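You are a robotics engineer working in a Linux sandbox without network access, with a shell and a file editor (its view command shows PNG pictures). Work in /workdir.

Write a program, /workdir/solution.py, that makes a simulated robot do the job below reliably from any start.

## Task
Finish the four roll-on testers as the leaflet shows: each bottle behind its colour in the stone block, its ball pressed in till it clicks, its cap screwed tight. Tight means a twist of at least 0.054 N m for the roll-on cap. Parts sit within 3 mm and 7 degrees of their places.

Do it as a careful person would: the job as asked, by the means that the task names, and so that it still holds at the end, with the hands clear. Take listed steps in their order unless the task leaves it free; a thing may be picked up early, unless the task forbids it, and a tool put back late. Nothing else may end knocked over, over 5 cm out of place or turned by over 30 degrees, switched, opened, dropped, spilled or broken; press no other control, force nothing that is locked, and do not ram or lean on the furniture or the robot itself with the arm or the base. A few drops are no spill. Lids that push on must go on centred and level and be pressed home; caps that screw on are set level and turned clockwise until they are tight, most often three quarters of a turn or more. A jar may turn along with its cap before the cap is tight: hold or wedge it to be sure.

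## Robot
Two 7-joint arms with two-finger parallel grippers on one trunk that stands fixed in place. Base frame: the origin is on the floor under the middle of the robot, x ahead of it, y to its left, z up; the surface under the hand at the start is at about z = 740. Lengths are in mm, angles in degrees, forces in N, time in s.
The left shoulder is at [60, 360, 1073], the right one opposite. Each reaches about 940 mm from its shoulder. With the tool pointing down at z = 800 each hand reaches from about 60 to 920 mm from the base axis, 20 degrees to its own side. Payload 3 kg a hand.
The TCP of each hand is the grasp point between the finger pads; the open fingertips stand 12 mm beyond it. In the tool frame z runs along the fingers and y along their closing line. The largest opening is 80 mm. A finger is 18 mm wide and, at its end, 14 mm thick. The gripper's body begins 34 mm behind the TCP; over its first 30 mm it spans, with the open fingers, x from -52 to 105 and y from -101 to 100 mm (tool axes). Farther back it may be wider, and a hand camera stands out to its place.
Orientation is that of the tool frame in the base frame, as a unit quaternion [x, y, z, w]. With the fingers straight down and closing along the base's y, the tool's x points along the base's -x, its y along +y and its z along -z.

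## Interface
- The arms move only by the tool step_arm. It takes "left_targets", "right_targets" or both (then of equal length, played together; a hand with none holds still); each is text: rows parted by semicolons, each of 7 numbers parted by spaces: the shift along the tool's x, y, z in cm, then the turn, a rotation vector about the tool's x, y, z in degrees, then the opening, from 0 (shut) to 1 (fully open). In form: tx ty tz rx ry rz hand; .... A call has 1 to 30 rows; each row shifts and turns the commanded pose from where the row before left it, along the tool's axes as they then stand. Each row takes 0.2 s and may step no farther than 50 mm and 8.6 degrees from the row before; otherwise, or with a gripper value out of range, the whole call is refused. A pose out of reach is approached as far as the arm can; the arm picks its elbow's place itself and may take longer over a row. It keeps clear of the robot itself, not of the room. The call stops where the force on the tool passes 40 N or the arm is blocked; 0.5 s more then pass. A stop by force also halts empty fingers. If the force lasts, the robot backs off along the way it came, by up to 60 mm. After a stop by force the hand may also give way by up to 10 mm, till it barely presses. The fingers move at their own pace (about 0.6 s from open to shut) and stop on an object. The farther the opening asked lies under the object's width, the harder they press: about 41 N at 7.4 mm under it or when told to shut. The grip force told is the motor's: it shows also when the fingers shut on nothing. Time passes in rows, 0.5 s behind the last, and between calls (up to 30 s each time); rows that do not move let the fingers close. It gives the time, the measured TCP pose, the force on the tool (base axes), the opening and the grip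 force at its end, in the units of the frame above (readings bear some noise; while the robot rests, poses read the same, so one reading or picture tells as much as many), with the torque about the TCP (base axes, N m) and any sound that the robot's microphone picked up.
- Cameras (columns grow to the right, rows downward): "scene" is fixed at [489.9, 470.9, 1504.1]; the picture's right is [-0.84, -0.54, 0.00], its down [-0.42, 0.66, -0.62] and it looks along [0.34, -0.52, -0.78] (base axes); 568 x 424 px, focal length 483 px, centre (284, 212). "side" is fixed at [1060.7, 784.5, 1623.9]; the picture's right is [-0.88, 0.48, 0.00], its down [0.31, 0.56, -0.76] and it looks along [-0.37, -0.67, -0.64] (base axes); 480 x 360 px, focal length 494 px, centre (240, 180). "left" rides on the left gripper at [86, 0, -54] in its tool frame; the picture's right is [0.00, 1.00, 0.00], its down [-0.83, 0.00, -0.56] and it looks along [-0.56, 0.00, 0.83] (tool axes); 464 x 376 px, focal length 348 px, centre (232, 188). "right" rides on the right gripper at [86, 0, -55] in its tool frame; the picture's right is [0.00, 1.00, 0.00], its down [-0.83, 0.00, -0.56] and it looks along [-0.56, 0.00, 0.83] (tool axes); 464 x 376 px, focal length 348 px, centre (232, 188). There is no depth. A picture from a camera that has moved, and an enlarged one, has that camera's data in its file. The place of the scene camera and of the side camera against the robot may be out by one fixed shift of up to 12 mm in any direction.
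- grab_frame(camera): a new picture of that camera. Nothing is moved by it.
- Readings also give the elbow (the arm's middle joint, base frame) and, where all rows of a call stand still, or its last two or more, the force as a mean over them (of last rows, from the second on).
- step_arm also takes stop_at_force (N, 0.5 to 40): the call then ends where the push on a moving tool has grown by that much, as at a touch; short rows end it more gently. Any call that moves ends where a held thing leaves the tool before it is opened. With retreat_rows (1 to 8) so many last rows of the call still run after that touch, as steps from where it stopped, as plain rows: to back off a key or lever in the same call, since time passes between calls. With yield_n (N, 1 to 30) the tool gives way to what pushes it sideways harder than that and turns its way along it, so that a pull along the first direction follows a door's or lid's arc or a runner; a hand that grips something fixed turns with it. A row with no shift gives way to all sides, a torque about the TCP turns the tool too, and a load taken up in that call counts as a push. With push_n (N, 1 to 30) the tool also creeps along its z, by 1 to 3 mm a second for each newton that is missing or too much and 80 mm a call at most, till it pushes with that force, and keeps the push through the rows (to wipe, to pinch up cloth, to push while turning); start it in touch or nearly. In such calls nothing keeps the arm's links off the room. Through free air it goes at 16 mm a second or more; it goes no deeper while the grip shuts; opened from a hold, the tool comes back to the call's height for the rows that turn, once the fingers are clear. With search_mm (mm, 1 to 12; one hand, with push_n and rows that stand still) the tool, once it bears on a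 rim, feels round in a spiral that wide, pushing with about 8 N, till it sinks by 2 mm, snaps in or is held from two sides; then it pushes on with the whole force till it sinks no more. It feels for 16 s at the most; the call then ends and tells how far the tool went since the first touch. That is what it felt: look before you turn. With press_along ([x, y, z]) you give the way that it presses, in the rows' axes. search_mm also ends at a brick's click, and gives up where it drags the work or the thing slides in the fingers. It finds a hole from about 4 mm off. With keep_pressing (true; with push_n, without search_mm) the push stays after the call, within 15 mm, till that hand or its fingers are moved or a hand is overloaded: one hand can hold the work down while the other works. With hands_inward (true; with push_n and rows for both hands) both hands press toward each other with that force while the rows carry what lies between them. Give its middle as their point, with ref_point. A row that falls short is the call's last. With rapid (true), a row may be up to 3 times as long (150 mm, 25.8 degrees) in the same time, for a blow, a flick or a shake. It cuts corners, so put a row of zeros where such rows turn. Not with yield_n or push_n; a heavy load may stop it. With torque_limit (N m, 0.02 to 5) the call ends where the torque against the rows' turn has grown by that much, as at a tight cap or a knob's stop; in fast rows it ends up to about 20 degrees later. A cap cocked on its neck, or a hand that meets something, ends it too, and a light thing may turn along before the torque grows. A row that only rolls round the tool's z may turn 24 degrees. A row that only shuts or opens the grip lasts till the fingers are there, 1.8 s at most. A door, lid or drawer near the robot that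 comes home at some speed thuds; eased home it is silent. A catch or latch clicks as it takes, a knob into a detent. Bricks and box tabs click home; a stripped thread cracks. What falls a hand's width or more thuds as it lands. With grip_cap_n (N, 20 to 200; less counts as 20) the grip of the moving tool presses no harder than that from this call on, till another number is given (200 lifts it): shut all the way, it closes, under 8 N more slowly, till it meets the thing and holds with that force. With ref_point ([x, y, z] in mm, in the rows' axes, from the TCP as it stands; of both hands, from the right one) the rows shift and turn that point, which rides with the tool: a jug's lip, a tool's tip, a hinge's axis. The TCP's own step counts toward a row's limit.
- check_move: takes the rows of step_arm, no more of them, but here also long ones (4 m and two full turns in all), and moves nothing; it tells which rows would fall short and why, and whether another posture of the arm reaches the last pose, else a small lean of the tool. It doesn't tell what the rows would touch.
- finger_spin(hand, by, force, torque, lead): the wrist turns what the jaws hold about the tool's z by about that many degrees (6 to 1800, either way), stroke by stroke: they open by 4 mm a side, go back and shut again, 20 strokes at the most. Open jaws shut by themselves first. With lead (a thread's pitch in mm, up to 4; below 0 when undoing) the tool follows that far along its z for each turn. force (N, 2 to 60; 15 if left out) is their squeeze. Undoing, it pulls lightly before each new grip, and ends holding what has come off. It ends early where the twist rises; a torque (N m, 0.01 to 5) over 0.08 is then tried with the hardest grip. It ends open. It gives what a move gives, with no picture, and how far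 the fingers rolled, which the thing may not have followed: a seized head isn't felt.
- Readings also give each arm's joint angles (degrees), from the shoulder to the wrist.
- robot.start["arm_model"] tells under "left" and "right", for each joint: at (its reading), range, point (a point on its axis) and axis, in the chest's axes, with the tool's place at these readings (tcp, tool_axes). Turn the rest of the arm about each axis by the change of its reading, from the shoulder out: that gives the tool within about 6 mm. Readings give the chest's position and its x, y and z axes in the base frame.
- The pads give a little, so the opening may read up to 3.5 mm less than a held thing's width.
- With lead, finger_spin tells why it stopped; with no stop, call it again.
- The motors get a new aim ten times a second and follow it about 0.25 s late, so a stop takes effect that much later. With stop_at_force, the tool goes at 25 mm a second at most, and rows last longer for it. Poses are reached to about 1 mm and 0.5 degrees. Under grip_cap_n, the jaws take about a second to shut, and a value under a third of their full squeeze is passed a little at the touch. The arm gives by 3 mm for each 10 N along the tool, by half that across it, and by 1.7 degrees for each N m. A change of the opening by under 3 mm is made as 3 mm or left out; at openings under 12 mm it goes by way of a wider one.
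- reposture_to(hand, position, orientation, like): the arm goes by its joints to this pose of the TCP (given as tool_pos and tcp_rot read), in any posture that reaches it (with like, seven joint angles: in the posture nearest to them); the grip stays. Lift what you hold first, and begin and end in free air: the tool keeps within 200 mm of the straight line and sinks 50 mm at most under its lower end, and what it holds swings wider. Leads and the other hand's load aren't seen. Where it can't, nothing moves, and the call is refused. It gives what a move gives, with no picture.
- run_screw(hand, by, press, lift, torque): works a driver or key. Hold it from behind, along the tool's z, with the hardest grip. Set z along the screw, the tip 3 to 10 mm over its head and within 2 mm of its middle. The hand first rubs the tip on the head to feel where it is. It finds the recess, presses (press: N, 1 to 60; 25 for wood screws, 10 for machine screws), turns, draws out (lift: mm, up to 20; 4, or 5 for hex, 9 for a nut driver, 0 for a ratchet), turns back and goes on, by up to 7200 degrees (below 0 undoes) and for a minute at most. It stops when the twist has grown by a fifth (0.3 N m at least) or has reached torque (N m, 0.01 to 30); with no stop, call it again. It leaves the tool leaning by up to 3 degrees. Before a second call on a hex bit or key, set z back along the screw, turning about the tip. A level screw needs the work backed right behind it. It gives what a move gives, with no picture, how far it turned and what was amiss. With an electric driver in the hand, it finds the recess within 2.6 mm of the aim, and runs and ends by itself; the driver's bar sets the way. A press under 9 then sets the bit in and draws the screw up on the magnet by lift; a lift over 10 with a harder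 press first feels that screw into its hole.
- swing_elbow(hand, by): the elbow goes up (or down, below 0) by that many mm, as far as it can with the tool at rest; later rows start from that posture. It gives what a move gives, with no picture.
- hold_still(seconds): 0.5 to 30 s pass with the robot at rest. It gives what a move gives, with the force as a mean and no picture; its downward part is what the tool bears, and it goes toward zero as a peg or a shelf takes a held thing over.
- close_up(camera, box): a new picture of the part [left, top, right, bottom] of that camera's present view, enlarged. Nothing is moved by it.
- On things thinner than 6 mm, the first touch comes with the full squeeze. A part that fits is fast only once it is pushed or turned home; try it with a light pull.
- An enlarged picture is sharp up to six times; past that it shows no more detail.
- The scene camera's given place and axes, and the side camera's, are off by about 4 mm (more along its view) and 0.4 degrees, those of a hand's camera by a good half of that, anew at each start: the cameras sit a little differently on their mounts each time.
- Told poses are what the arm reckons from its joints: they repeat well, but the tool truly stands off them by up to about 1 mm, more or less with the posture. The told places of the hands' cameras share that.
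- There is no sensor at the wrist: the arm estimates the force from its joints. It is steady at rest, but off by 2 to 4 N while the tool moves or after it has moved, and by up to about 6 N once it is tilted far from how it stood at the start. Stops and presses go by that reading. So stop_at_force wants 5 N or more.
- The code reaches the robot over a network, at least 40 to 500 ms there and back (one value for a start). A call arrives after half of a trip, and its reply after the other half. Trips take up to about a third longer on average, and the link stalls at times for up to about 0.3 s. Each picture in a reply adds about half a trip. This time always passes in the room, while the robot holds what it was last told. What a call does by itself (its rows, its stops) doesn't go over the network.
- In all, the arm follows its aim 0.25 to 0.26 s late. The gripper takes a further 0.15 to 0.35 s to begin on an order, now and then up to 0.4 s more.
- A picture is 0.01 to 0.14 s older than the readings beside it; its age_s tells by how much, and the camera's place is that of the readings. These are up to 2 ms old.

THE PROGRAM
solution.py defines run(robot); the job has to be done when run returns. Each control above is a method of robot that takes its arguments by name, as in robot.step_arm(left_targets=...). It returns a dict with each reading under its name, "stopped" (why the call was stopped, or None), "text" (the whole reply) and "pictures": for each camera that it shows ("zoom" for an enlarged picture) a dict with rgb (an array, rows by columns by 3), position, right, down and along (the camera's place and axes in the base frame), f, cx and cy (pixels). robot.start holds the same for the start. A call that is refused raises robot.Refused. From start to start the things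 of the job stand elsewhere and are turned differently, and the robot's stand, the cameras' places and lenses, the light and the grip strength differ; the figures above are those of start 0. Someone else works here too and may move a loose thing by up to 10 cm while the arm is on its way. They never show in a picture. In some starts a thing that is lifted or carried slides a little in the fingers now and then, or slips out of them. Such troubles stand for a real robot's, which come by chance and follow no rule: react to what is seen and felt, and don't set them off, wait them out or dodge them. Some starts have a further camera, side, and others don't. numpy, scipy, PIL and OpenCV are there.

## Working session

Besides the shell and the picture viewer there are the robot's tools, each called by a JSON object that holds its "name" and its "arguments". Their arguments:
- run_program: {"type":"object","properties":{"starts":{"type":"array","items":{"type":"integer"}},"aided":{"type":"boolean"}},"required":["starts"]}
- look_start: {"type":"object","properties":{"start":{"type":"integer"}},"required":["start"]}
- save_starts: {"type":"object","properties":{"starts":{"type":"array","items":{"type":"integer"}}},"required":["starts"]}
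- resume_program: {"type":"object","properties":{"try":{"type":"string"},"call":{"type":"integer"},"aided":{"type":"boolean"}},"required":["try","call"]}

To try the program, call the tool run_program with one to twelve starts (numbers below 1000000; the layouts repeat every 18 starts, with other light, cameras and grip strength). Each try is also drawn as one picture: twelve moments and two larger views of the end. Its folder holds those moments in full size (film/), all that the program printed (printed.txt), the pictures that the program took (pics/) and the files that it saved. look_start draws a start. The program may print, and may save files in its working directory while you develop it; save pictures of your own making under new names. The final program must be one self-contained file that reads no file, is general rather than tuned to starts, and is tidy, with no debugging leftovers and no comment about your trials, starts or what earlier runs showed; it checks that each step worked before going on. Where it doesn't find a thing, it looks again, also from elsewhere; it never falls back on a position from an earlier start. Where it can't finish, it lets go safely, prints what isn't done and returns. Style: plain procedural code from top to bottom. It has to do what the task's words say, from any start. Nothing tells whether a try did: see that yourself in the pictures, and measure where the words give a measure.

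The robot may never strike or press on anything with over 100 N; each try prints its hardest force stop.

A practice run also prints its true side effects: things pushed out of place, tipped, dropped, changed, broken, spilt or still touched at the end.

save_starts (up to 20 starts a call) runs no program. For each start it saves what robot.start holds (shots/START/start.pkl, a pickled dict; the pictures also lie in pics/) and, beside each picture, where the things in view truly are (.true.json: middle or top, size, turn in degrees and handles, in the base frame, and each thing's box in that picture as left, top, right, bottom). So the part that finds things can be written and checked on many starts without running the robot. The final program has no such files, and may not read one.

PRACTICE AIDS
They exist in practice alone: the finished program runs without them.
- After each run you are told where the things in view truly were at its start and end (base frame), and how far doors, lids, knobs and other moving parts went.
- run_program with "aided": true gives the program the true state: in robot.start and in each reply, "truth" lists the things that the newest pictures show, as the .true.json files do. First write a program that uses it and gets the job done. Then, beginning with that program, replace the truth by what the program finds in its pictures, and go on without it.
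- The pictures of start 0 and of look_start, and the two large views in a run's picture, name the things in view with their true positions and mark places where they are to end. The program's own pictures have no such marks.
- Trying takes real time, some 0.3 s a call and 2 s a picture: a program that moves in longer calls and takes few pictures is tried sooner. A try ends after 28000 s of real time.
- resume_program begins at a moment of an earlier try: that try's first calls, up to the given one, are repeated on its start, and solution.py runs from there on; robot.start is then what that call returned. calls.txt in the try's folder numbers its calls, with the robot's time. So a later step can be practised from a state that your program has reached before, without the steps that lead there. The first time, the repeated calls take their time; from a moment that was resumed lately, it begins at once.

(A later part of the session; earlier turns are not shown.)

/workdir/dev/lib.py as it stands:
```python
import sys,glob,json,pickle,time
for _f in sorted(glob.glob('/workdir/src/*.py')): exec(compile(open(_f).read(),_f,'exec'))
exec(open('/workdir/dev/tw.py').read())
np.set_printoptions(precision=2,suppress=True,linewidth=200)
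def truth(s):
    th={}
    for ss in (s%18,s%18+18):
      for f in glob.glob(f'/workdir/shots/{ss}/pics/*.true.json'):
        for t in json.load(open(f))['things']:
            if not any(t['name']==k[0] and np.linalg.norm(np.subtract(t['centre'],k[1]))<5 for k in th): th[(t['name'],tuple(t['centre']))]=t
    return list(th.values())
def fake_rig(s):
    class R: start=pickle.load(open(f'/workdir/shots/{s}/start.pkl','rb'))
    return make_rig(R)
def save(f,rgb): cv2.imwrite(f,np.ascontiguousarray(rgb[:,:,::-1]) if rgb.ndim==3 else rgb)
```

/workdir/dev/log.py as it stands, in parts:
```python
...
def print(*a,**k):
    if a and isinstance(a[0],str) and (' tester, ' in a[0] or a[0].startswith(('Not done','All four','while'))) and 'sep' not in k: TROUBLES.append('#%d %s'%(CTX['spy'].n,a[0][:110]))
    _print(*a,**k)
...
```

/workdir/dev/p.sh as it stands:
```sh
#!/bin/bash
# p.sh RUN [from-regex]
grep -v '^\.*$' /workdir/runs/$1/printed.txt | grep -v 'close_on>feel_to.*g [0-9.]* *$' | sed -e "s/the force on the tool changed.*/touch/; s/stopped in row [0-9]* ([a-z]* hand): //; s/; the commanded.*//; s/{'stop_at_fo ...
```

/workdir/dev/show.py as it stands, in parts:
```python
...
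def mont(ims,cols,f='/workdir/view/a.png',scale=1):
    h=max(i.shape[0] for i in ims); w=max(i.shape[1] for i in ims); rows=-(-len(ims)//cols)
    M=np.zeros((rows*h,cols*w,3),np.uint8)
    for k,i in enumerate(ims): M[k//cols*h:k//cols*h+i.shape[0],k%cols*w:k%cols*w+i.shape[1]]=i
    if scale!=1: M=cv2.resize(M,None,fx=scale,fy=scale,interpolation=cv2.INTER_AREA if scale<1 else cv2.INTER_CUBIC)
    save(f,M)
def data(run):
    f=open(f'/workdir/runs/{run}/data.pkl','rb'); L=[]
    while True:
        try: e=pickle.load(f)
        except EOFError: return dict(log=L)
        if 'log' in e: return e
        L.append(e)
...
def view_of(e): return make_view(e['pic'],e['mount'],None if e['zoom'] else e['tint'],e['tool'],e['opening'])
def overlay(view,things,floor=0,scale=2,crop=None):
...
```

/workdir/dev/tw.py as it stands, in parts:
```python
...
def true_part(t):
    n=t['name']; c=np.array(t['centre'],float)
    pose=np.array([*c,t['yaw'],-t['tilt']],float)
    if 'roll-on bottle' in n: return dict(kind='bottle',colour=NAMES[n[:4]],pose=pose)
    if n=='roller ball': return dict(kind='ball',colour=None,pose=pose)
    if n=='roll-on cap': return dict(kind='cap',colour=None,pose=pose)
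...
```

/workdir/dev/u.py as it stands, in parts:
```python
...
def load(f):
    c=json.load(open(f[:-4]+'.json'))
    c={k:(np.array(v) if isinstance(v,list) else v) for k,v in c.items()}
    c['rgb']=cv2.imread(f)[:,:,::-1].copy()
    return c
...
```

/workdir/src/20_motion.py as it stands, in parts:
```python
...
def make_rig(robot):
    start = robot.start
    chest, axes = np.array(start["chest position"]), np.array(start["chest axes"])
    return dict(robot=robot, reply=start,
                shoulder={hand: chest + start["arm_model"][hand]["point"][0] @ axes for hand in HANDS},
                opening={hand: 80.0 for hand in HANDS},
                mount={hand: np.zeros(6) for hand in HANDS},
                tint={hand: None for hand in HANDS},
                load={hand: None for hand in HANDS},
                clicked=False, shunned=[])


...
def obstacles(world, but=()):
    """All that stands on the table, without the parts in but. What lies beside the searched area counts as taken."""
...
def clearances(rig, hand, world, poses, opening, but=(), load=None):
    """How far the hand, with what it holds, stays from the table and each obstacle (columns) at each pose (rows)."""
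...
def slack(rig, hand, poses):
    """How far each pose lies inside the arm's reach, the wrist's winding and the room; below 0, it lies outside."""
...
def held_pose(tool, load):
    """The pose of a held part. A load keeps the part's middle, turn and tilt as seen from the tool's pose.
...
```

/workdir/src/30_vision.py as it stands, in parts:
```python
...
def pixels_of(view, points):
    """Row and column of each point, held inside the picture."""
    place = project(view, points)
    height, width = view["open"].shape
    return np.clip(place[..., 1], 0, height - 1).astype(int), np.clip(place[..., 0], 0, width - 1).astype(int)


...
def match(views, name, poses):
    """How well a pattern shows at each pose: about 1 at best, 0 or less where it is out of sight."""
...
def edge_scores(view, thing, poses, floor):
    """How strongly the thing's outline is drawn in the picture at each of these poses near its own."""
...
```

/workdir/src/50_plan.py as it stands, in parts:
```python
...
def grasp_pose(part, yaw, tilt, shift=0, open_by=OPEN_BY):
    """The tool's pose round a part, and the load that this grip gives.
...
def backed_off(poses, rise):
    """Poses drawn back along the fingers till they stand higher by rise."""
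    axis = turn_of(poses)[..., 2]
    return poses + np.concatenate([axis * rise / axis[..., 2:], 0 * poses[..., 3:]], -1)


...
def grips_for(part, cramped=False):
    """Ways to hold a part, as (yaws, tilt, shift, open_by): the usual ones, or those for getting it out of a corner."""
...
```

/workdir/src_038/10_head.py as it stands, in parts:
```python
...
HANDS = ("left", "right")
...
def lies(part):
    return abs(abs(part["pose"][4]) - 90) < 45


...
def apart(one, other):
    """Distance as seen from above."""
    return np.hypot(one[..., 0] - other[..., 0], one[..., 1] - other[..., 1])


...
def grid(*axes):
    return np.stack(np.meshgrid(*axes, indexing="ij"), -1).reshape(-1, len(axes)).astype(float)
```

```bash
cd /workdir; grep -n 'INJECT\|tester,' runs/039_start8/printed.txt | head -20;  dev/p.sh 039_start8 '#450' 220 | grep -v '^ *block\|^ *release\|reposture\|put_in>move\|label\|cap-bottle' | awk '/#9[0-9][0-9]/{exit} {print}' | tail -70
```

```text
16:#79 INJECT drop bottle at [664.  182.1 869.9 -31.1   0.1]
17:purple tester, bottle: injected
26:#118 INJECT drop bottle at [670.8 120.2 869.9 -30.   -0. ]
27:green tester, bottle: injected
127:#345 INJECT drop ball at [ 730.9 -173.1  851.1   45.8    0. ]
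128:green tester, ball: injected
179:#450 INJECT drop cap at [650.1  52.  889.9 -22.5   8.2]
180:purple tester, cap: injected
274:pink tester, cap: the cap stands 21.9 mm off its height
340:#79 INJECT drop bottle at [664.  182.1 869.9 -31.1   0.1]
341:#81 purple tester, bottle: injected
342:#118 INJECT drop bottle at [670.8 120.2 869.9 -30.   -0. ]
343:#120 green tester, bottle: injected
344:#345 INJECT drop ball at [ 730.9 -173.1  851.1   45.8    0. ]
345:#347 green tester, ball: injected
346:#450 INJECT drop cap at [650.1  52.  889.9 -22.5   8.2]
347:#452 purple tester, cap: injected
348:#797 pink tester, cap: the cap stands 21.9 mm off its height
#472 SURVEY table 739.9 block [ 640.9 87.5 767.9 -142.3 0. ] holder [ 733.3 -211.5 761.9 -90.3 0. ] leaflet [813.1 -0.7 739.9 -95.6 0. ] missing 0 [{'bottle': 0, 'ball': 0}, {'bottle': 0, 'ball': 0}, {'bottle': 0, 'ball'
 cap[517 -46 750 158 -90]0.83 cap[ 574 -159 754 0 0]0.83 cap[ 616 -165 754 0 0]0.74 cap[713 25 750 51 -90]0.69S
#473 plan cap right cost 4 [ 615.7 -165.5 764.9 15. 8. ] [665.2 93.7 834.4 15. 8. ] [8, 0, 14] 
 locate cap [ 615.2 -165.2 754.5 -0. -0. ] moved [-0.4 0.2 0. -0. ] q 0.79 err [ 0.2 -0.2 0.5] tilt 0
 upturned -0.31
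 upturned -0.71
 held: true-believed in tool frame [ 0.4 -0.1 -0.1] tilt 0 believed 0
 locate green in block [664.3 93.6 785.1 -0. -0. ] moved [-0.5 0. -0. -0. ] q 0.76 err [0.3 0.6 0.1] tilt 0
 #488 672s put_in>feel_to r sf6 [664.4, 94.0, 840.3] F [0.7, -1.3, 2.3] g 20.2 touch
#492 arc right [664.8 93.5 834.6 75. 8. ] 0.0 look 0.0
 locate green in block [664.7 93. 785.1 -0. -0. ] moved [-0.1 -0.3 -0. -0. ] q 0.78 err [0.7 0. 0.1] tilt 0
 locate green in block [664.6 93.7 785.1 -0. -0. ] moved [-0.1 0.5 0. -0. ] q 0.79 err [ 0.6 -0.3 0.1] tilt 0
 locate green in block [664.3 93.3 785.1 -0. 0. ] moved [-0.5 0.2 -0. -0. ] q 0.79 err [ 0.3 -0.7 0.1] tilt 0
 locate green in block [664.4 93.5 785.2 0. 0. ] moved [-0.5 0.2 -0. 0. ] q 0.71 err [ 0.4 -0.5 0.2] tilt 0
 #580 838s screw_tight>tap>feel_to r sf5 [665.0, 93.2, 852.2] F [0.4, 0.2, 0.1] g 0.0 touch
 tap cap rise 0.4 tilt 8.0 true z [664.0, 94.0, 824.0]
#582 plan cap right cost 4 [ 573.9 -159.1 764.9 15. 8. ] [628.3 65.4 834.7 15. 8. ] [8, 0, 14] 
 locate cap [ 573.4 -158.9 754.5 -0. -0. ] moved [-0.4 0.1 0. -0. ] q 0.82 err [0.4 0.1 0.5] tilt 0
 upturned 0.12
 upturned -0.64
 held: true-believed in tool frame [0. 0.2 0.5] tilt 0 believed 0
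 locate orange in block [628. 65.1 785.3 0. 0. ] moved [-0.2 -0.4 -0. 0. ] q 0.77 err [1. 0.1 0.3] tilt 0
 #594 859s put_in>feel_to r sf6 [627.8, 65.2, 839.9] F [0.6, -0.8, 2.3] g 20.0 touch
#598 arc right [628.3 65.5 834.8 75. 8. ] 0.0 look 75.0
 locate orange in block [627.1 66.7 784.9 -0. 0. ] moved [ 0.9 1.6 0. -0. ] q 0.83 err [ 0.1 0.7 -0.1] tilt 0
 locate orange in block [627.8 67.2 784.9 -0. 0. ] moved [ 0.1 1.1 0. -0. ] q 0.74 err [-0.2 1.2 -0.1] tilt 0
 locate orange in block [627. 66.6 784.8 0. 0. ] moved [-1.6 0.1 0. 0. ] q 0.82 err [ 0. 0.6 -0.2] tilt 0
 #671 1000s screw_tight>tap>feel_to r sf5 [626.9, 66.5, 852.3] F [1.0, -1.4, 1.3] g 0.0 touch
 tap cap rise 0.9 tilt 8.0 true z [627.0, 66.0, 824.0]
#674 plan cap left cost 33 [ 511.2 -43.5 757.4 -202.4 -35. ] [587. 33.9 830.3 45. 55. ] [-35, 0, 14] 
 locate cap [517.2 -45.5 750.4 159. -90. ] moved [-0.1 0.5 -0. 1.4] q 0.67 err [0.2 0.5 0.4] tilt 90
 upturned 0.75
 upturned 0.88
#685 plan cap right cost 19 [523.4 -47.8 756.4 -20.8 15. ] [ 536.5 -170. 756.4 0. 15. ] [15, 0, 14] RELAY
 locate cap [516.9 -46.4 750.6 158.6 90. ] moved [-0.4 -0.9 0.1 -0.6] q 0.70 err [-0.1 -0.4 0.6] tilt 90
 upturned -0.33
 upturned -0.60
 held: true-believed in tool frame [-0.5 0.3 -0.5] tilt 90 believed -90
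 #697 1046s set_down>feel_to r sf5 [536.7, -170.1, 756.9] F [0.3, 1.1, 1.3] g 19.8 touch
#700 plan cap right cost 31 [ 536.5 -170. 757.3 0. -45. ] [585.1 38.9 830.3 0. 45. ] [-45, 0, 14] 
 locate cap [ 529.4 -167.7 750.4 -0.5 -90. ] moved [-0.6 2.3 0. -0.5] q 0.67 err [ 0.4 -0.7 0.4] tilt 89
 upturned -0.54
 held: true-believed in tool frame [ 0.8 -0.5 0.5] tilt 1 believed -0
 locate pink in block [593.5 36.6 784.8 -0. 0. ] moved [ 1.6 -2.3 -0. -0. ] q 0.66 err [ 2.5 -0.4 -0.2] tilt 0
 #717 1077s put_in>feel_to r sf6 [584.8, 37.3, 835.1] F [0.6, 1.0, 0.9] g 20.3 touch
#721 arc right [591.9 38.9 834.3 75. 8. ] 0.0 look 15.0
 locate pink in block [592.4 37.7 785.2 -0. -0. ] moved [ 0.4 -0.4 0. -0. ] q 0.74 err [0.4 0.7 0.2] tilt 0
 locate pink in block [592. 38.5 785.2 0. 0. ] moved [-0.1 0.8 -0. 0. ] q 0.78 err [1. 0.5 0.2] tilt 0
 locate pink in block [591. 38.3 785.2 0. -0. ] moved [-0.8 0.2 0. 0. ] q 0.77 err [0. 0.3 0.2] tilt 0
 #796 1218s screw_tight>tap>feel_to r sf5 [591.5, 38.2, 873.8] F [0.0, -2.1, -1.7] g 0.0 touch
 tap cap rise 21.9 tilt 8.0 true z [591.0, 38.0, 824.0]
pink tester, cap: the cap stands 21.9 mm off its height
#817 SURVEY table 739.9 block [ 641.2 88. 767.9 -142.1 0. ] holder [ 733.5 -211.2 761.9 -90.5 0. ] leaflet [813.1 -1. 739.9 -95.5 0. ] missing 0 [{'bottle': 0, 'ball': 0}, {'bottle': 0, 'ball': 0, 'cap': 0}, {'bottle': 0
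 cap[712 25 750 54 -90]0.68S
 RECOGNISE cap 3 from [712.2 25.3 750.4 53.5 -90. ] -> [712.2 24.1 750.4 55. -90. ] score 1.07 err [0.2 0.1 0.4] tilt 89
#831 plan cap right cost 9 [708.7 26.5 755.6 145. 8. ] [ 480. -115. 754.9 90. 0. ] [8, 5, 8] RELAY
 locate cap [711.8 24. 750.5 52.6 -90. ] moved [-0.4 -0.1 0. -2.4] q 0.64 err [-0.2 0. 0.5] tilt 89
 upturned -0.71
 held: true-believed in tool frame [-0.1 -0.6 0.5] tilt 89 believed -90
 #843 1284s set_down>feel_to r sf5 [480.1, -114.9, 754.8] F [1.4, -1.2, 0.3] g 28.6 touch
#847 plan cap left cost 38 [ 486.5 -120. 757.4 0. -40. ] [ 705.3 128.6 830.4 -120. 50. ] [-40, 0, 14] 
 locate cap [ 477.3 -120.4 750.4 -0.7 -90. ] moved [-2.7 -0.4 0. -0.7] q 0.86 err [0.3 0.6 0.4] tilt 90
 upturned -0.82
 held: true-believed in tool frame [ 1.1 -0.1 -0.4] tilt 1 believed -0
 locate purple in block [701.4 121.6 784.9 -0. 0. ] moved [-0.4 -0.9 0. -0. ] q 0.87 err [ 0.4 0.6 -0.1] tilt 0
 #868 1328s put_in>feel_to l sf6 [705.2, 128.0, 836.2] F [-0.4, 1.4, 2.4] g 20.3 touch
#872 arc left [701.8 122.5 834.4 75. 8. ] 0.0 look 0.0
 locate purple in block [702.7 122.2 784.7 0. 0. ] moved [ 0.3 0.4 -0. 0. ] q 0.78 err [ 1.7 1.2 -0.3] tilt 0
 locate purple in block [702.4 122.5 784.6 0. 0. ] moved [ 0. 0.9 -0. 0. ] q 0.79 err [ 1.4 0.5 -0.4] tilt 0
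 locate purple in block [701.6 122.4 784.7 0. 0. ] moved [-0.7 0.8 -0. 0. ] q 0.84 err [ 0.6 0.4 -0.3] tilt 0
```

```bash
cd /workdir; dev/p.sh 039_start6 '#387' 240 | grep -v '^ *block\|^ *release\|reposture\|put_in>move\|label\|cap-bottle' | awk '/#82[0-9]/{exit} {print}' | tail -70; dev/p.sh 039_start6 '#961' 240 | grep -v '^ *block\|^ *release\|reposture\|put_in>move\|label\|cap-bottle' | head -30; grep -B6 -A6 STUCK runs/039_start6/printed.txt | cut -c1-200
```

```text
#387 INJECT drop ball at [631.4 -14.4 870.5 -27.9 -0.1]
green tester, ball: injected
#415 SURVEY table 740.1 block [588.3 26.4 768.1 -67.6 0. ] holder [ 702. -142.5 762.1 -84.3 0. ] leaflet [767.5 83.5 740.1 -94.2 0. ] missing 0 [{'bottle': 0, 'ball': 0}, {'bottle': 0}, {'bottle': 0, 'ball': 0}, {'bottle': 0}] 
 ball[ 707 -165 765 0 0]0.88 ball[ 711 -209 765 0 0]0.92 cap[443 -97 751 76 -90]0.87 cap[ 511 -188 751 3 -90]0.87 cap[ 512 -119 755 0 0]0.84 cap[ 560 -222 755 0 0]0.77
#416 arc right [606.3 8.9 834.9 90. 0. ] 90.0 look 90.0
 locate orange in block [606.5 8. 785.3 -0. 0. ] moved [-0. 0. 0. -0.] q 0.73 err [-0.5 -1. 0.3] tilt 0
 #424 667s push_home>tap>feel_to r sf5 [607.1, 8.2, 838.3] F [-1.3, 0.7, 2.0] g 0.0 
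 tap ball rise -8.5 tilt 0.0 true z [619.0, -6.0, 779.0]
orange tester, ball: the ball is not in its place
#497 SURVEY table 740.1 block [588.4 26. 768.1 -67.5 0. ] holder [ 701.8 -142.5 762.1 -84. 0. ] leaflet [767.3 83.7 740.1 -94.1 0. ] missing 1 [{'bottle': 0, 'ball': 0}, {'bottle': 0}, {'bottle': 0}, {'bottle': 0}] 
 ball[ 706 -165 765 0 0]0.92 ball[ 711 -210 765 0 0]0.94 cap[443 -98 751 76 -90]0.89 cap[ 511 -188 751 3 -90]0.91 cap[ 511 -120 755 0 0]0.87 cap[ 560 -222 755 0 0]0.79
#499 plan ball right cost 24 [ 706. -164.8 776.4 60. 0. ] [624. -33.9 834.9 90. 0. ] [0, 0, 14] 
 locate ball [ 705.2 -165.4 765.1 0. -0. ] moved [-0.8 -0.7 0. 0. ] q 0.82 err [-0.8 -0.4 0.1] tilt 0
 held: true-believed in tool frame [ 1.1 -0.9 0.2] tilt 0 believed -0
 locate pink in block [622.6 -35. 785.4 -0. 0. ] moved [-1.1 -0.8 -0. -0. ] q 0.62 err [-0.4 -1. 0.4] tilt 0
 #509 786s put_in>feel_to r sf6 [623.5, -34.8, 835.5] F [-1.5, -0.1, 1.4] g 13.2 touch
 #510 787s press r p28 [625.5, -33.1, 832.7] F [-5.5, -2.2, 26.1] g 13.2 snap
 locate pink in block [622.9 -34.9 785.4 -0. -0. ] moved [-1. -0.5 0. -0. ] q 0.75 err [-0.1 -0.9 0.4] tilt 0
 sits_home ball 3 True
#516 plan ball right cost 24 [ 710.7 -209.5 776.4 75. 0. ] [588.4 50.5 835.2 90. 0. ] [0, 0, 14] 
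 locate ball [ 710. -210.1 765.1 -0. -0. ] moved [-0.7 -0.6 0. -0. ] q 0.81 err [-1. -0.1 0.1] tilt 0
 held: true-believed in tool frame [ 0.8 -0.2 1.3] tilt 0 believed 0
 locate green in block [587.7 50.7 785. -0. 0. ] moved [-1.1 -0. -0. -0. ] q 0.61 err [-0.3 -0.3 0. ] tilt 0
 #530 817s put_in>feel_to r sf6 [587.7, 50.8, 835.1] F [-2.4, 0.5, 1.5] g 13.0 touch
 #531 818s press r p28 [589.4, 52.7, 832.4] F [-5.0, -3.2, 28.9] g 13.0 snap
 locate green in block [587.7 50.6 785.1 -0. -0. ] moved [-0.9 -0.2 -0. -0. ] q 0.66 err [-0.3 -0.4 0.1] tilt 0
 sits_home ball 1 True
orange tester, ball: no ball is to be seen
#559 SURVEY table 740.1 block [588.3 26. 768.1 -67.7 0. ] holder [ 702.7 -142.7 762.1 -83.8 0. ] leaflet [767.6 83.6 740.1 -94.1 0. ] missing 0 [{'bottle': 0, 'ball': 0}, {'bottle': 0, 'ball': 0}, {'bottle': 0, 'ball': 0}, {'bottle': 0, 'ba
 cap[443 -97 751 77 -90]0.88 cap[ 511 -188 751 2 -90]0.87 cap[ 512 -119 755 0 0]0.85 cap[ 560 -222 755 0 0]0.78
#560 arc left [606.3 8.5 834.9 -90. 0. ] -90.0 look -90.0
 locate orange in block [607.2 8.7 785.2 0. 0. ] moved [0.1 0.1 0. 0. ] q 0.87 err [ 0.2 -0.3 0.2] tilt 0
 #567 863s push_home>tap>feel_to l sf5 [607.8, 9.1, 837.9] F [1.1, 1.3, 1.5] g 0.0 
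 tap ball rise -8.8 tilt 0.0 true z [623.0, -34.0, 823.0]
orange tester, ball: the ball is not in its place
#640 SURVEY table 740.1 block [588.6 25.9 768.1 -67.6 0. ] holder [ 702.3 -142.4 762.1 -84.2 0. ] leaflet [767.5 83.8 740.1 -94.2 0. ] missing 1 [{'bottle': 0, 'ball': 0}, {'bottle': 0, 'ball': 0}, {'bottle': 0}, {'bottle': 0, 'ball': 0}] 
 cap[443 -98 751 76 -90]0.92 cap[ 511 -188 751 3 -90]0.91 cap[ 512 -120 755 0 0]0.88 cap[ 560 -222 755 0 0]0.78 ball[873 289 747 276 -90]0.49S
 RECOGNISE ball 1 from [872.8 288.7 747.1 275.5 -90. ] -> [874.1 285. 747.1 355. -90. ] score 0.39 err [303.1 192. -75.9] tilt 0
orange tester, ball: the ball does not show from close by
#665 SURVEY table 740.1 block [588.4 26.1 768.1 -67.7 0. ] holder [ 702.8 -142.8 762.1 -84. 0. ] leaflet [768. 83.5 740.1 -94.1 0. ] missing 0 [{'bottle': 0, 'ball': 0}, {'bottle': 0, 'ball': 0}, {'bottle': 0}, {'bottle': 0, 'ball': 0}] 
 cap[ 512 -119 755 0 0]0.86 cap[443 -97 751 77 -90]0.85 cap[ 511 -188 751 3 -90]0.88 cap[ 560 -222 755 0 0]0.77 ball[785 289 751 0 0]0.74S
 RECOGNISE ball 3 from [785.2 288.9 751.1 0. 0. ] -> [786.4 285.1 747.1 80. -90. ] score 0.52 err [215.4 192.1 -75.9] tilt 0
#677 plan ball left cost 29 [ 771.3 287.8 757.4 -190. -45. ] [606.8 308.1 765.2 60. 0. ] [-45, 5, 8] RELAY
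 locate ball [787.6 285.3 747.1 87. -90. ] moved [1.2 0.2 0. 7. ] q 0.35 err [216.6 192.3 -75.9] tilt 0
orange tester, ball: the ball is not where it was seen
#748 SURVEY table 740.1 block [588.4 26.1 768.1 -67.6 0. ] holder [ 702.3 -142.9 762.1 -84. 0. ] leaflet [767.3 83.7 740.1 -94.1 0. ] missing 1 [{'bottle': 0, 'ball': 0}, {'bottle': 0, 'ball': 0}, {'bottle': 0}, {'bottle': 0, 'ball': 0}] 
 cap[443 -97 751 75 -90]0.89 cap[ 511 -188 751 3 -90]0.90 cap[ 512 -119 755 0 0]0.87 cap[ 560 -222 755 0 0]0.78 ball[786 289 751 0 0]0.48S
 RECOGNISE ball 3 from [786. 289.2 751.1 0. 0. ] -> [787.2 285.4 747.1 90. -90. ] score 0.51 err [216.2 192.4 -75.9] tilt 0
orange tester, ball: no hand has room to take the ball
#961 INJECT drop cap at [587.9 -3.4 881.1 129.5 8. ]
green tester, cap: injected
#1032 SURVEY table 740.1 block [588.5 26. 768.1 -67.6 0. ] holder [ 702.2 -142.7 762.1 -84. 0. ] leaflet [767.4 83.6 740.1 -94.2 0. ] missing 1 [{'bottle': 0, 'ball': 0, 'cap': 0}, {'bottle': 0, 'ball': 0}, {'bottle': 0}, {'bottle': 0, 'bal
 cap[ 513 -205 751 7 -90]0.91S cap[443 -98 751 75 -90]0.89 ball[786 289 751 0 0]0.43S
#1033 arc right [624. -34. 834.6 90. 8. ] 90.0 look 90.0
 locate pink in block [622.8 -34.6 785.3 -0. -0. ] moved [-0.9 -0.4 0. -0. ] q 0.78 err [-0.2 -0.6 0.3] tilt 0
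 #1038 1600s push_home>tap>feel_to r sf5 [622.9, -35.1, 847.0] F [-1.4, 0.4, 1.2] g 0.0 touch
 tap cap rise -4.9 tilt 8.0 true z [571.0, 93.0, 824.0]
pink tester, cap: the cap is not in its place
#1107 SURVEY table 740.1 block [588.4 25.9 768.1 -67.7 0. ] holder [ 702.2 -142.7 762.1 -84.1 0. ] leaflet [767.3 83.6 740.1 -94.2 0. ] missing 1 [{'bottle': 0, 'ball': 0, 'cap': 0}, {'bottle': 0, 'ball': 0}, {'bottle': 0}, {'bottle': 0, 'b
 cap[ 513 -205 751 7 -90]0.90S cap[443 -98 751 77 -90]0.89 cap[ 496 -165 755 0 0]0.83S
#1109 plan cap right cost 46 [444.8 -91.3 757.4 76.6 -45. ] [594.9 47.5 830.6 150. 45. ] [-45, 0, 14] 
 locate cap [443.1 -98.4 750.6 73.6 -90. ] moved [-0.2 -0.8 -0. -3. ] q 0.58 err [ 0.1 -1.4 0.6] tilt 90
 upturned 0.74
 upturned 0.77
#1116 plan cap left cost 5 [ 441.3 -104.3 756. -107.4 10. ] [560.6 301.8 755.9 -30. 10. ] [10, 0, 14] RELAY
 locate cap [443.5 -97.7 750.6 73.9 90. ] moved [ 0.3 0.4 -0. 1.3] q 0.78 err [ 0.5 -0.7 0.6] tilt 90
 upturned -1.03
 held: true-believed in tool frame [-0.6 0.4 -0.3] tilt 90 believed -90
 #1130 1729s set_down>feel_to l sf5 [560.8, 301.3, 756.4] F [0.0, 2.0, 3.2] g 19.7 touch
#1133 plan cap left cost 55 [560.6 301.8 757.2 -30. -50. ] [585.6 45.2 830.6 60. 40. ] [-50, 0, 14] 
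 locate cap [557. 308.1 750.6 -28.8 -90. ] moved [2. 3.1 0. 1.2] q 0.73 err [1. 0.1 0.6] tilt 89
 upturned -0.40
 upturned -0.73
 held: true-believed in tool frame [ 0.2 0. -1.4] tilt 1 believed 0
 locate green in block [589.7 51.8 785. 0. -0. ] moved [ 0.8 0.9 -0. 0. ] q 0.82 err [1.7 0.8 0. ] tilt 0
 #1147 1760s put_in>feel_to l sf6 [585.8, 44.2, 837.6] F [-0.4, 0.5, 1.1] g 20.2 touch
#1151 arc left [588.9 50.9 834.6 -30. 8. ] -105.0 look -105.0
 locate green in block [590.2 51.3 785.1 -0. 0. ] moved [ 0.3 -0.3 -0. -0. ] q 0.83 err [1.2 0.3 0.1] tilt 0
 locate green in block [589.8 50.8 785.1 0. 0. ] moved [ 0.7 -1.7 0. 0. ] q 0.79 err [ 0.8 -0.2 0.1] tilt 0
    label [7 0 0 0 0 0 0 0 0 0 0 0 0 0 0]
    block True [589.6  26.6 768.3 -67.7  -0. ]
    locate pink in block [624.8 -32.8 785.3   0.   -0. ] moved [-0.2  0.7  0.   0. ] q 0.84 err [0.8 0.2 0.3] tilt 0
    cap-bottle yaw -88 bottle yaw -153.0 cap z 824.0
    label [0 0 0 0 0 0 0 0 0 0 0 0 0 0 0]
    label [0 0 0 0 0 0 0 0 0 0 0 0 0 0 0]
  STUCK 1375 [624.6, -32.2, 824.4] [0.6, -0.5, 0.9]
    block True [589.5  26.3 768.3 -67.7  -0. ]
    locate pink in block [624.3 -33.5 785.3   0.   -0. ] moved [-0.7  0.2  0.   0. ] q 0.83 err [0.3 0.5 0.3] tilt 0
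    cap-bottle yaw -89 bottle yaw 90.0 cap z 824.0
    label [0 0 0 0 0 0 5 6 8 8 8 8 8 9 9]
  #1381 2246s screw_tight>tap>feel_to l {'stop_at_force': 5} [624.8, -34.0, 851.9] F [-0.3, -1.5, 2.0] g 0.0 stopped in row 8 (left hand): the force on the tool changed by as much as was asked; the co
    tap cap rise -0.1 tilt 8.0 true z [624.0, -34.0, 824.0]
```

```bash
cd /workdir/dev; cat > t_v1.py <<'E'
from show import *
L=data('039_start3')['log']; ims=[]
for e in L:
    if 425<e['n']<450 and e['load'] is not None or 596<e['n']<601 or 423<e['n']<427:
        v=view_of(e); 
        if e['load'] is None:
            T=[true_part(t) for t in e['truth'] if t['name']=='roller ball']; t=min(T,key=lambda t:apart(t['pose'],e['tool'])); hp=t['pose']
            im=overlay(v,[t],scale=3,crop=65)
        else:
            hp=held_pose(e['tool'],e['load']); T=[true_part(t) for t in e['truth'] if t['name']=='roller ball']; t=min(T,key=lambda t:np.linalg.norm((t['pose']-hp)[:3]))
            im=overlay(v,[dict(kind='ball',pose=hp)],scale=3,crop=65)
        print(e['n'],e['tag'],e['tool'],hp,t['pose']); ims.append(im)
for e in L:
    if 519<e['n']<534 and e['tag']=='views_from':
        v=view_of(e); T=[true_part(t) for t in e['truth'] if t['name']=='roller ball']; t=min(T,key=lambda t:apart(t['pose'],np.array([571,50])))
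        print(e['n'],e['tool'],t['pose']); im=overlay(v,[dict(t,pose=t['pose'])][:1],floor=2000,scale=6,crop=32); ims.append(im)
mont(ims,4)
E
python3 t_v1.py
```

```text
437 aim [ 527.7   -70.3   866.8  -105.    -65.15] [ 530.34  -60.45  859.53 -105.     -0.15] [ 529.  -62.  863. -162.    0.]
439 aim [ 531.7   -42.4   871.5  -105.04  -53.75] [ 533.81  -32.24  859.29 -105.04    0.08] [ 534.  -34.  866. -163.  -11.]
441 aim [ 528.1   -61.7   880.   -105.    -60.65] [ 530.63  -47.84  859.76 -105.      0.14] [ 531.  -53.  875. -163.   -5.]
448 set_down [541.   239.7  813.7  -15.01 -54.53] [528.14 241.94 787.16 -15.01   0.  ] [533. 242. 808. -73. -11.]
600 aim [548.1  -32.   867.3   89.83  44.97] [548.13 -21.65 859.99  89.83  -0.03] [548. -21. 860. 119.  -1.]
523 [570.4   50.1  861.1  -29.91  -0.33] [ 571.   50.  751.  -64. -180.]
528 [569.9   50.1  861.2   90.16  -0.24] [ 571.   50.  751.  -64. -180.]
533 [570.5   49.5  860.7  164.71   0.  ] [ 571.   50.  751.  -64. -180.]
```

View /workdir/view/a.png

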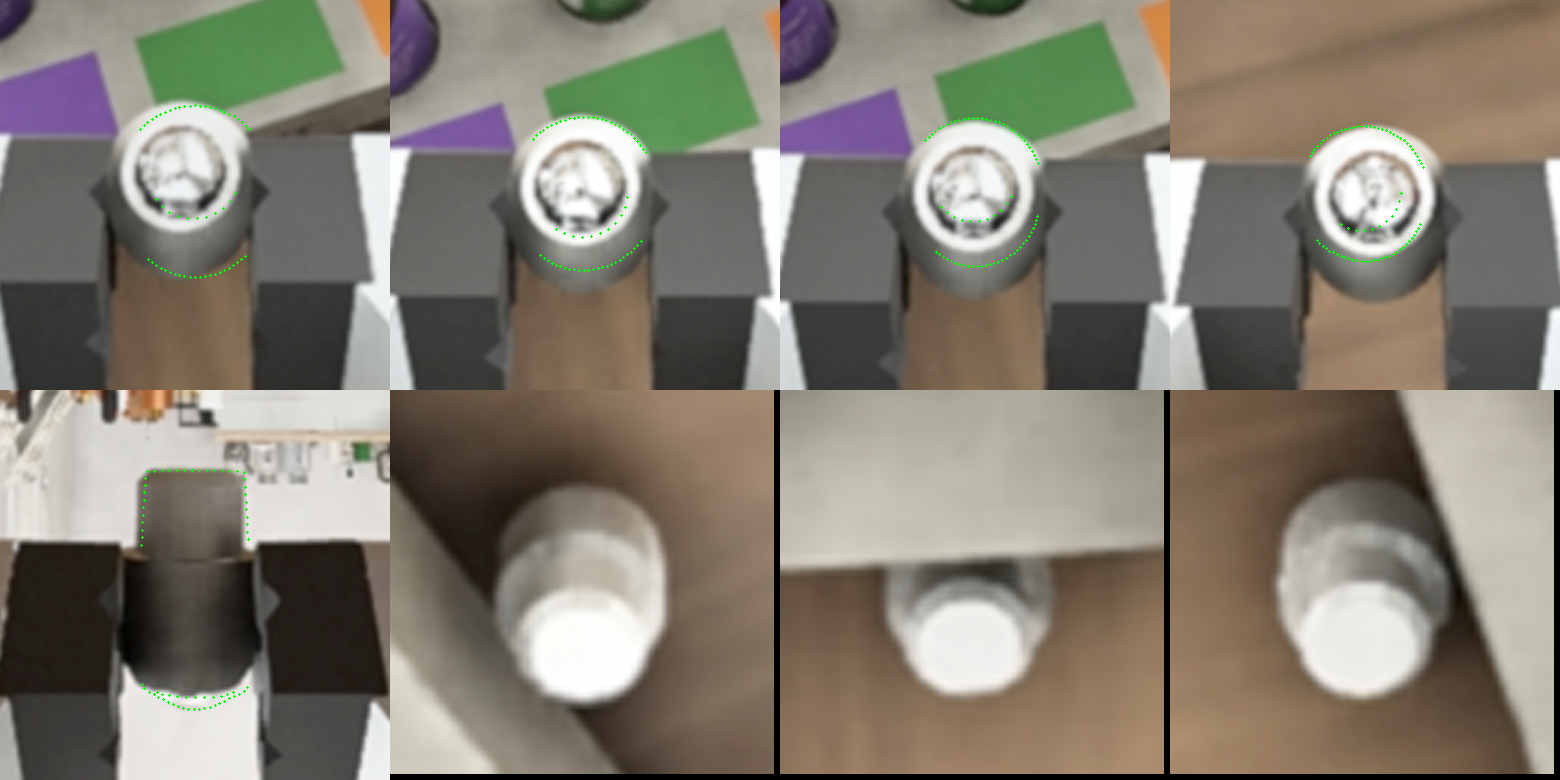

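```bash
cd /workdir/dev; cat > t_hs.py <<'E'
from show import *
import os
out=[]
for run in sorted(os.listdir('/workdir/runs')):
    if not run.startswith(('037','038','039')): continue
    for e in data(run)['log']:
        if e['zoom'] or e['tint'] is None or not e.get('truth') or e['load'] is not None: continue
        for t in e['truth']:
            if t['name']=='roller ball' and t['centre'][2]<790 and (t['tilt']>170 or t['tilt']<10):
                d=np.linalg.norm(np.array(e['pic']['position'])-t['centre'])
                if d<215 and apart(e['tool'],np.array(t['centre']))<50: out.append((run,e,t))
print(len(out),sum(t['tilt']>170 for _,_,t in out))
pickle.dump(out,open('/tmp/hs.pkl','wb'))
E
python3 t_hs.py
cat > t_hs2.py <<'E'
from show import *
out=pickle.load(open('/tmp/hs.pkl','rb'))
def tex(view,pose):
    pts=pose[:3]+[0,0,10.3]+np.array([p for p in grid(np.arange(-3,3.1,.5),np.arange(-3,3.1,.5),(0,)) if np.hypot(*p[:2])<=3])
    s=np.log(view['rgb'][pixels_of(view,pts)].mean(1)+20); return s.std()
res={0:[],180:[]}
for run,e,t in out:
    v=view_of(e); p=true_part(t); sc=[]
    base=p['pose']*[1,1,1,0,0]; sh=np.arange(-3,3.1,0.75)
    floor=base[2]-11.5 if base[2]<755 or base[2]>770 else base[2]-3.5
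    try:
      for tilt in (0,180):
        poses=base+grid(sh,sh,(0,),(0,),(tilt,))
        s=edge_scores(v,dict(p,pose=base+[0,0,0,0,tilt]),poses,floor); m=match([v],'ball',poses); k=(s+0.4*m).argmax(); sc.append((s[k],m[k],poses[k]))
    except Trouble: continue
    k=int(sum(sc[1][:2]*np.array([1,.4]))>sum(sc[0][:2]*np.array([1,.4])))
    row=(sc[0][0],sc[1][0],sc[0][1],sc[1][1],tex(v,sc[k][2]),np.linalg.norm(v['position']-base[:3]),base[2])
    res[180 if t['tilt']>170 else 0].append(row)
print(np.array(res[180])); a=np.array(res[0]); print(len(a),np.percentile(a,[0,5,50,95,100],axis=0)); print(np.percentile(a[:,0]-a[:,1],[0,5,50]))
E
python3 t_hs2.py
```

```text
154 5
[[  0.7    0.86   0.84   0.78   0.01 135.38 751.  ]
 [  0.69   0.9    0.86   0.81   0.02 131.3  751.  ]
 [  0.88   0.89   0.79   0.62   0.   184.57 751.  ]
 [  0.63   0.39   0.45   0.32   0.01 185.19 751.  ]
 [  0.88   0.87   0.63   0.42   0.   184.78 751.  ]]
146 [[  0.33   0.32   0.1    0.05   0.07 108.37 765.  ]
 [  0.59   0.42   0.57   0.47   0.15 112.55 765.  ]
 [  0.75   0.65   0.85   0.84   0.25 133.67 765.  ]
 [  0.87   0.78   0.86   0.86   0.37 163.43 777.5 ]
 [  0.9    0.97   0.86   0.86   0.65 195.37 779.  ]]
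[-0.16  0.02  0.12]
```

```bash
cd /workdir/dev; cat t_room.py | head -40; cat > t_r12.py <<'E'
from show import *
L=data('039_start12')['log']
e=[e for e in L if 340<e['n']<350][-1]; w=dict(e['world']); rig=fake_rig(12)
part=[p for p in w['loose'] if p['kind']=='ball' and lies(p)][0]; part['pose']=np.array([653.4,52.5,747,115,-90.])
print([(p['kind'],p['pose'].round()) for p in w['loose']], w['stacks'])
obs=obstacles(w,[part])
for hand in HANDS:
  rows=[]
  for yaws,tilt,shift,ob in grips_for(part,True):
    for yaw in yaws:
        pose,load=grasp_pose(part,yaw,tilt,shift,ob); wt=backed_off(pose,38)
        sl=min(slack(rig,hand,pose),slack(rig,hand,wt))
        if sl>-60:
            g=np.minimum(clearances(rig,hand,w,pose,load['opening'],[part]),clearances(rig,hand,w,wt,load['opening'],[part]))[0]
            k=g.argmin(); rows.append((min(g.min(),sl+2),round(sl),g.min().round(1),obs[k]['pose'][:2].round() if k<len(obs) else 'table',yaw,tilt,round(shift)))
  for r in sorted(rows,key=lambda r:-r[0])[:6]: print(hand,r)
  for r in sorted(rows,key=lambda r:-r[2])[:6]: print(' ',hand,r)
E
python3 t_r12.py
```

```text
from show import *
import re,copy
def top(world,part,extra=()):
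    S=1.6; im=np.full((520,520,3),235,np.uint8); c=part['pose'][:2]
    def P(p): return (int(260-(p[1]-c[1])*S),int(260-(p[0]-c[0])*S))
    for th in obstacles(world,[part])+[part_prism(part)]:
        hx,hy=th['half']; col=(200,0,0) if apart(th['pose'],part['pose'])<1 else (int(max(0,220-2*(th['top']-740))),)*3
        if th['radius']: cv2.circle(im,P(th['pose']),int(th['radius']*S),col,2)
        else: cv2.polylines(im,[np.array([P(p) for p in to_base(th['pose'],[[-hx,-hy,0],[hx,-hy,0],[hx,hy,0],[-hx,hy,0]])])],True,col,2)
    cv2.line(im,P(part['pose']),P(to_base(part['pose'],[0,0,30])[0]),(0,0,255),2)
    return im
def cases():
    out=[]
    for s in (3,8,9,12,1,6):
        r='038_start%d'%s; L=data(r)['log']; seen=set()
        for m in re.finditer(r'#(\d+) SURVEY[^\n]*\n[^\n]*\n(?:#\d+ plan[^\n]*\n| [^\n]*\n)*(\w+) tester, (\w+): no hand',open(f'../runs/{r}/printed.txt').read()):
            n,colour,kind=int(m[1]),m[2],m[3]
            if (colour,kind) in seen: continue
            seen.add((colour,kind))
            e=[e for e in L if e['n']>n][0]; w=copy.deepcopy(e['world'])
            T=[t for e in L if n-32<e['n']<=n for t in e['truth'] or []]
            slot=COLOURS.index(colour); seat=seat_pose(w,slot,kind)
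            parts=[p for p in w['loose'] if p['kind']==kind and p['colour'] in(None,colour)]
            part=min(parts,key=lambda p:apart(p['pose'],seat)+300*lies(p))
            t=min([t for t in T if (true_part(t) or {}).get('kind')==kind],key=lambda t:np.linalg.norm(t['centre']-part['pose'][:3]))
            print(s,colour,kind,part['pose'],t['centre'],t['yaw'],t['tilt'])
            w['bare']=grid(np.arange(330,960,25),np.arange(-520,470,25),(740,))
            out.append((s,w,part,slot))
    return out
if __name__=='__main__':
    C=cases(); pickle.dump(C,open('/tmp/cases.pkl','wb'))
    mont([top(w,p) for s,w,p,_ in C],3,scale=0.9)
[('cap', array([691., -30., 750., 169., -90.])), ('cap', array([437., -78., 754.,   0.,   0.])), ('cap', array([600., -84., 754.,   0.,   0.])), ('cap', array([538., -62., 754.,   0.,   0.])), ('ball', array([653.,  52., 747., 115., -90.]))] [{'bottle': 0, 'ball': 0}, {'bottle': 0, 'ball': 0}, {'bottle': 0}, {'bottle': 0, 'ball': 0}]
left (np.float64(0.29624566774918293), 42, np.float64(0.3), array([696., 105.]), np.float64(-65.0), -24, -10)
left (np.float64(0.0), 121, np.float64(0.0), array([629., 122.]), np.float64(-155.0), 0, -5)
left (np.float64(0.0), 124, np.float64(0.0), array([629., 122.]), np.float64(-155.0), 0, 0)
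left (np.float64(0.0), 127, np.float64(0.0), array([629., 122.]), np.float64(-155.0), 0, 5)
left (np.float64(0.0), 103, np.float64(0.0), array([629., 122.]), np.float64(-155.0), 8, -5)
left (np.float64(0.0), 106, np.float64(0.0), array([629., 122.]), np.float64(-155.0), 8, 0)
  left (np.float64(0.29624566774918293), 42, np.float64(0.3), array([696., 105.]), np.float64(-65.0), -24, -10)
  left (np.float64(0.0), 121, np.float64(0.0), array([629., 122.]), np.float64(-155.0), 0, -5)
  left (np.float64(0.0), 124, np.float64(0.0), array([629., 122.]), np.float64(-155.0), 0, 0)
  left (np.float64(0.0), 127, np.float64(0.0), array([629., 122.]), np.float64(-155.0), 0, 5)
  left (np.float64(0.0), 103, np.float64(0.0), array([629., 122.]), np.float64(-155.0), 8, -5)
  left (np.float64(0.0), 106, np.float64(0.0), array([629., 122.]), np.float64(-155.0), 8, 0)
right (np.float64(1.2747216730649171), 77, np.float64(1.3), array([696., 105.]), np.float64(115.0), 16, -10)
right (np.float64(0.29624566774918293), 77, np.float64(0.3), array([696., 105.]), np.float64(115.0), 24, -10)
right (np.float64(0.29624566774918293), 16, np.float64(0.3), array([696., 105.]), np.float64(-65.0), -24, -10)
right (np.float64(0.0), 69, np.float64(0.0), array([720., 112.]), np.float64(115.0), 0, 0)
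right (np.float64(0.0), 70, np.float64(0.0), array([720., 112.]), np.float64(115.0), 0, -5)
right (np.float64(0.0), 71, np.float64(0.0), array([720., 112.]), np.float64(115.0), 0, -10)
  right (np.float64(1.2747216730649171), 77, np.float64(1.3), array([696., 105.]), np.float64(115.0), 16, -10)
  right (np.float64(0.29624566774918293), 77, np.float64(0.3), array([696., 105.]), np.float64(115.0), 24, -10)
  right (np.float64(0.29624566774918293), 16, np.float64(0.3), array([696., 105.]), np.float64(-65.0), -24, -10)
  right (np.float64(0.0), 69, np.float64(0.0), array([720., 112.]), np.float64(115.0), 0, 0)
  right (np.float64(0.0), 70, np.float64(0.0), array([720., 112.]), np.float64(115.0), 0, -5)
  right (np.float64(0.0), 71, np.float64(0.0), array([720., 112.]), np.float64(115.0), 0, -10)
```

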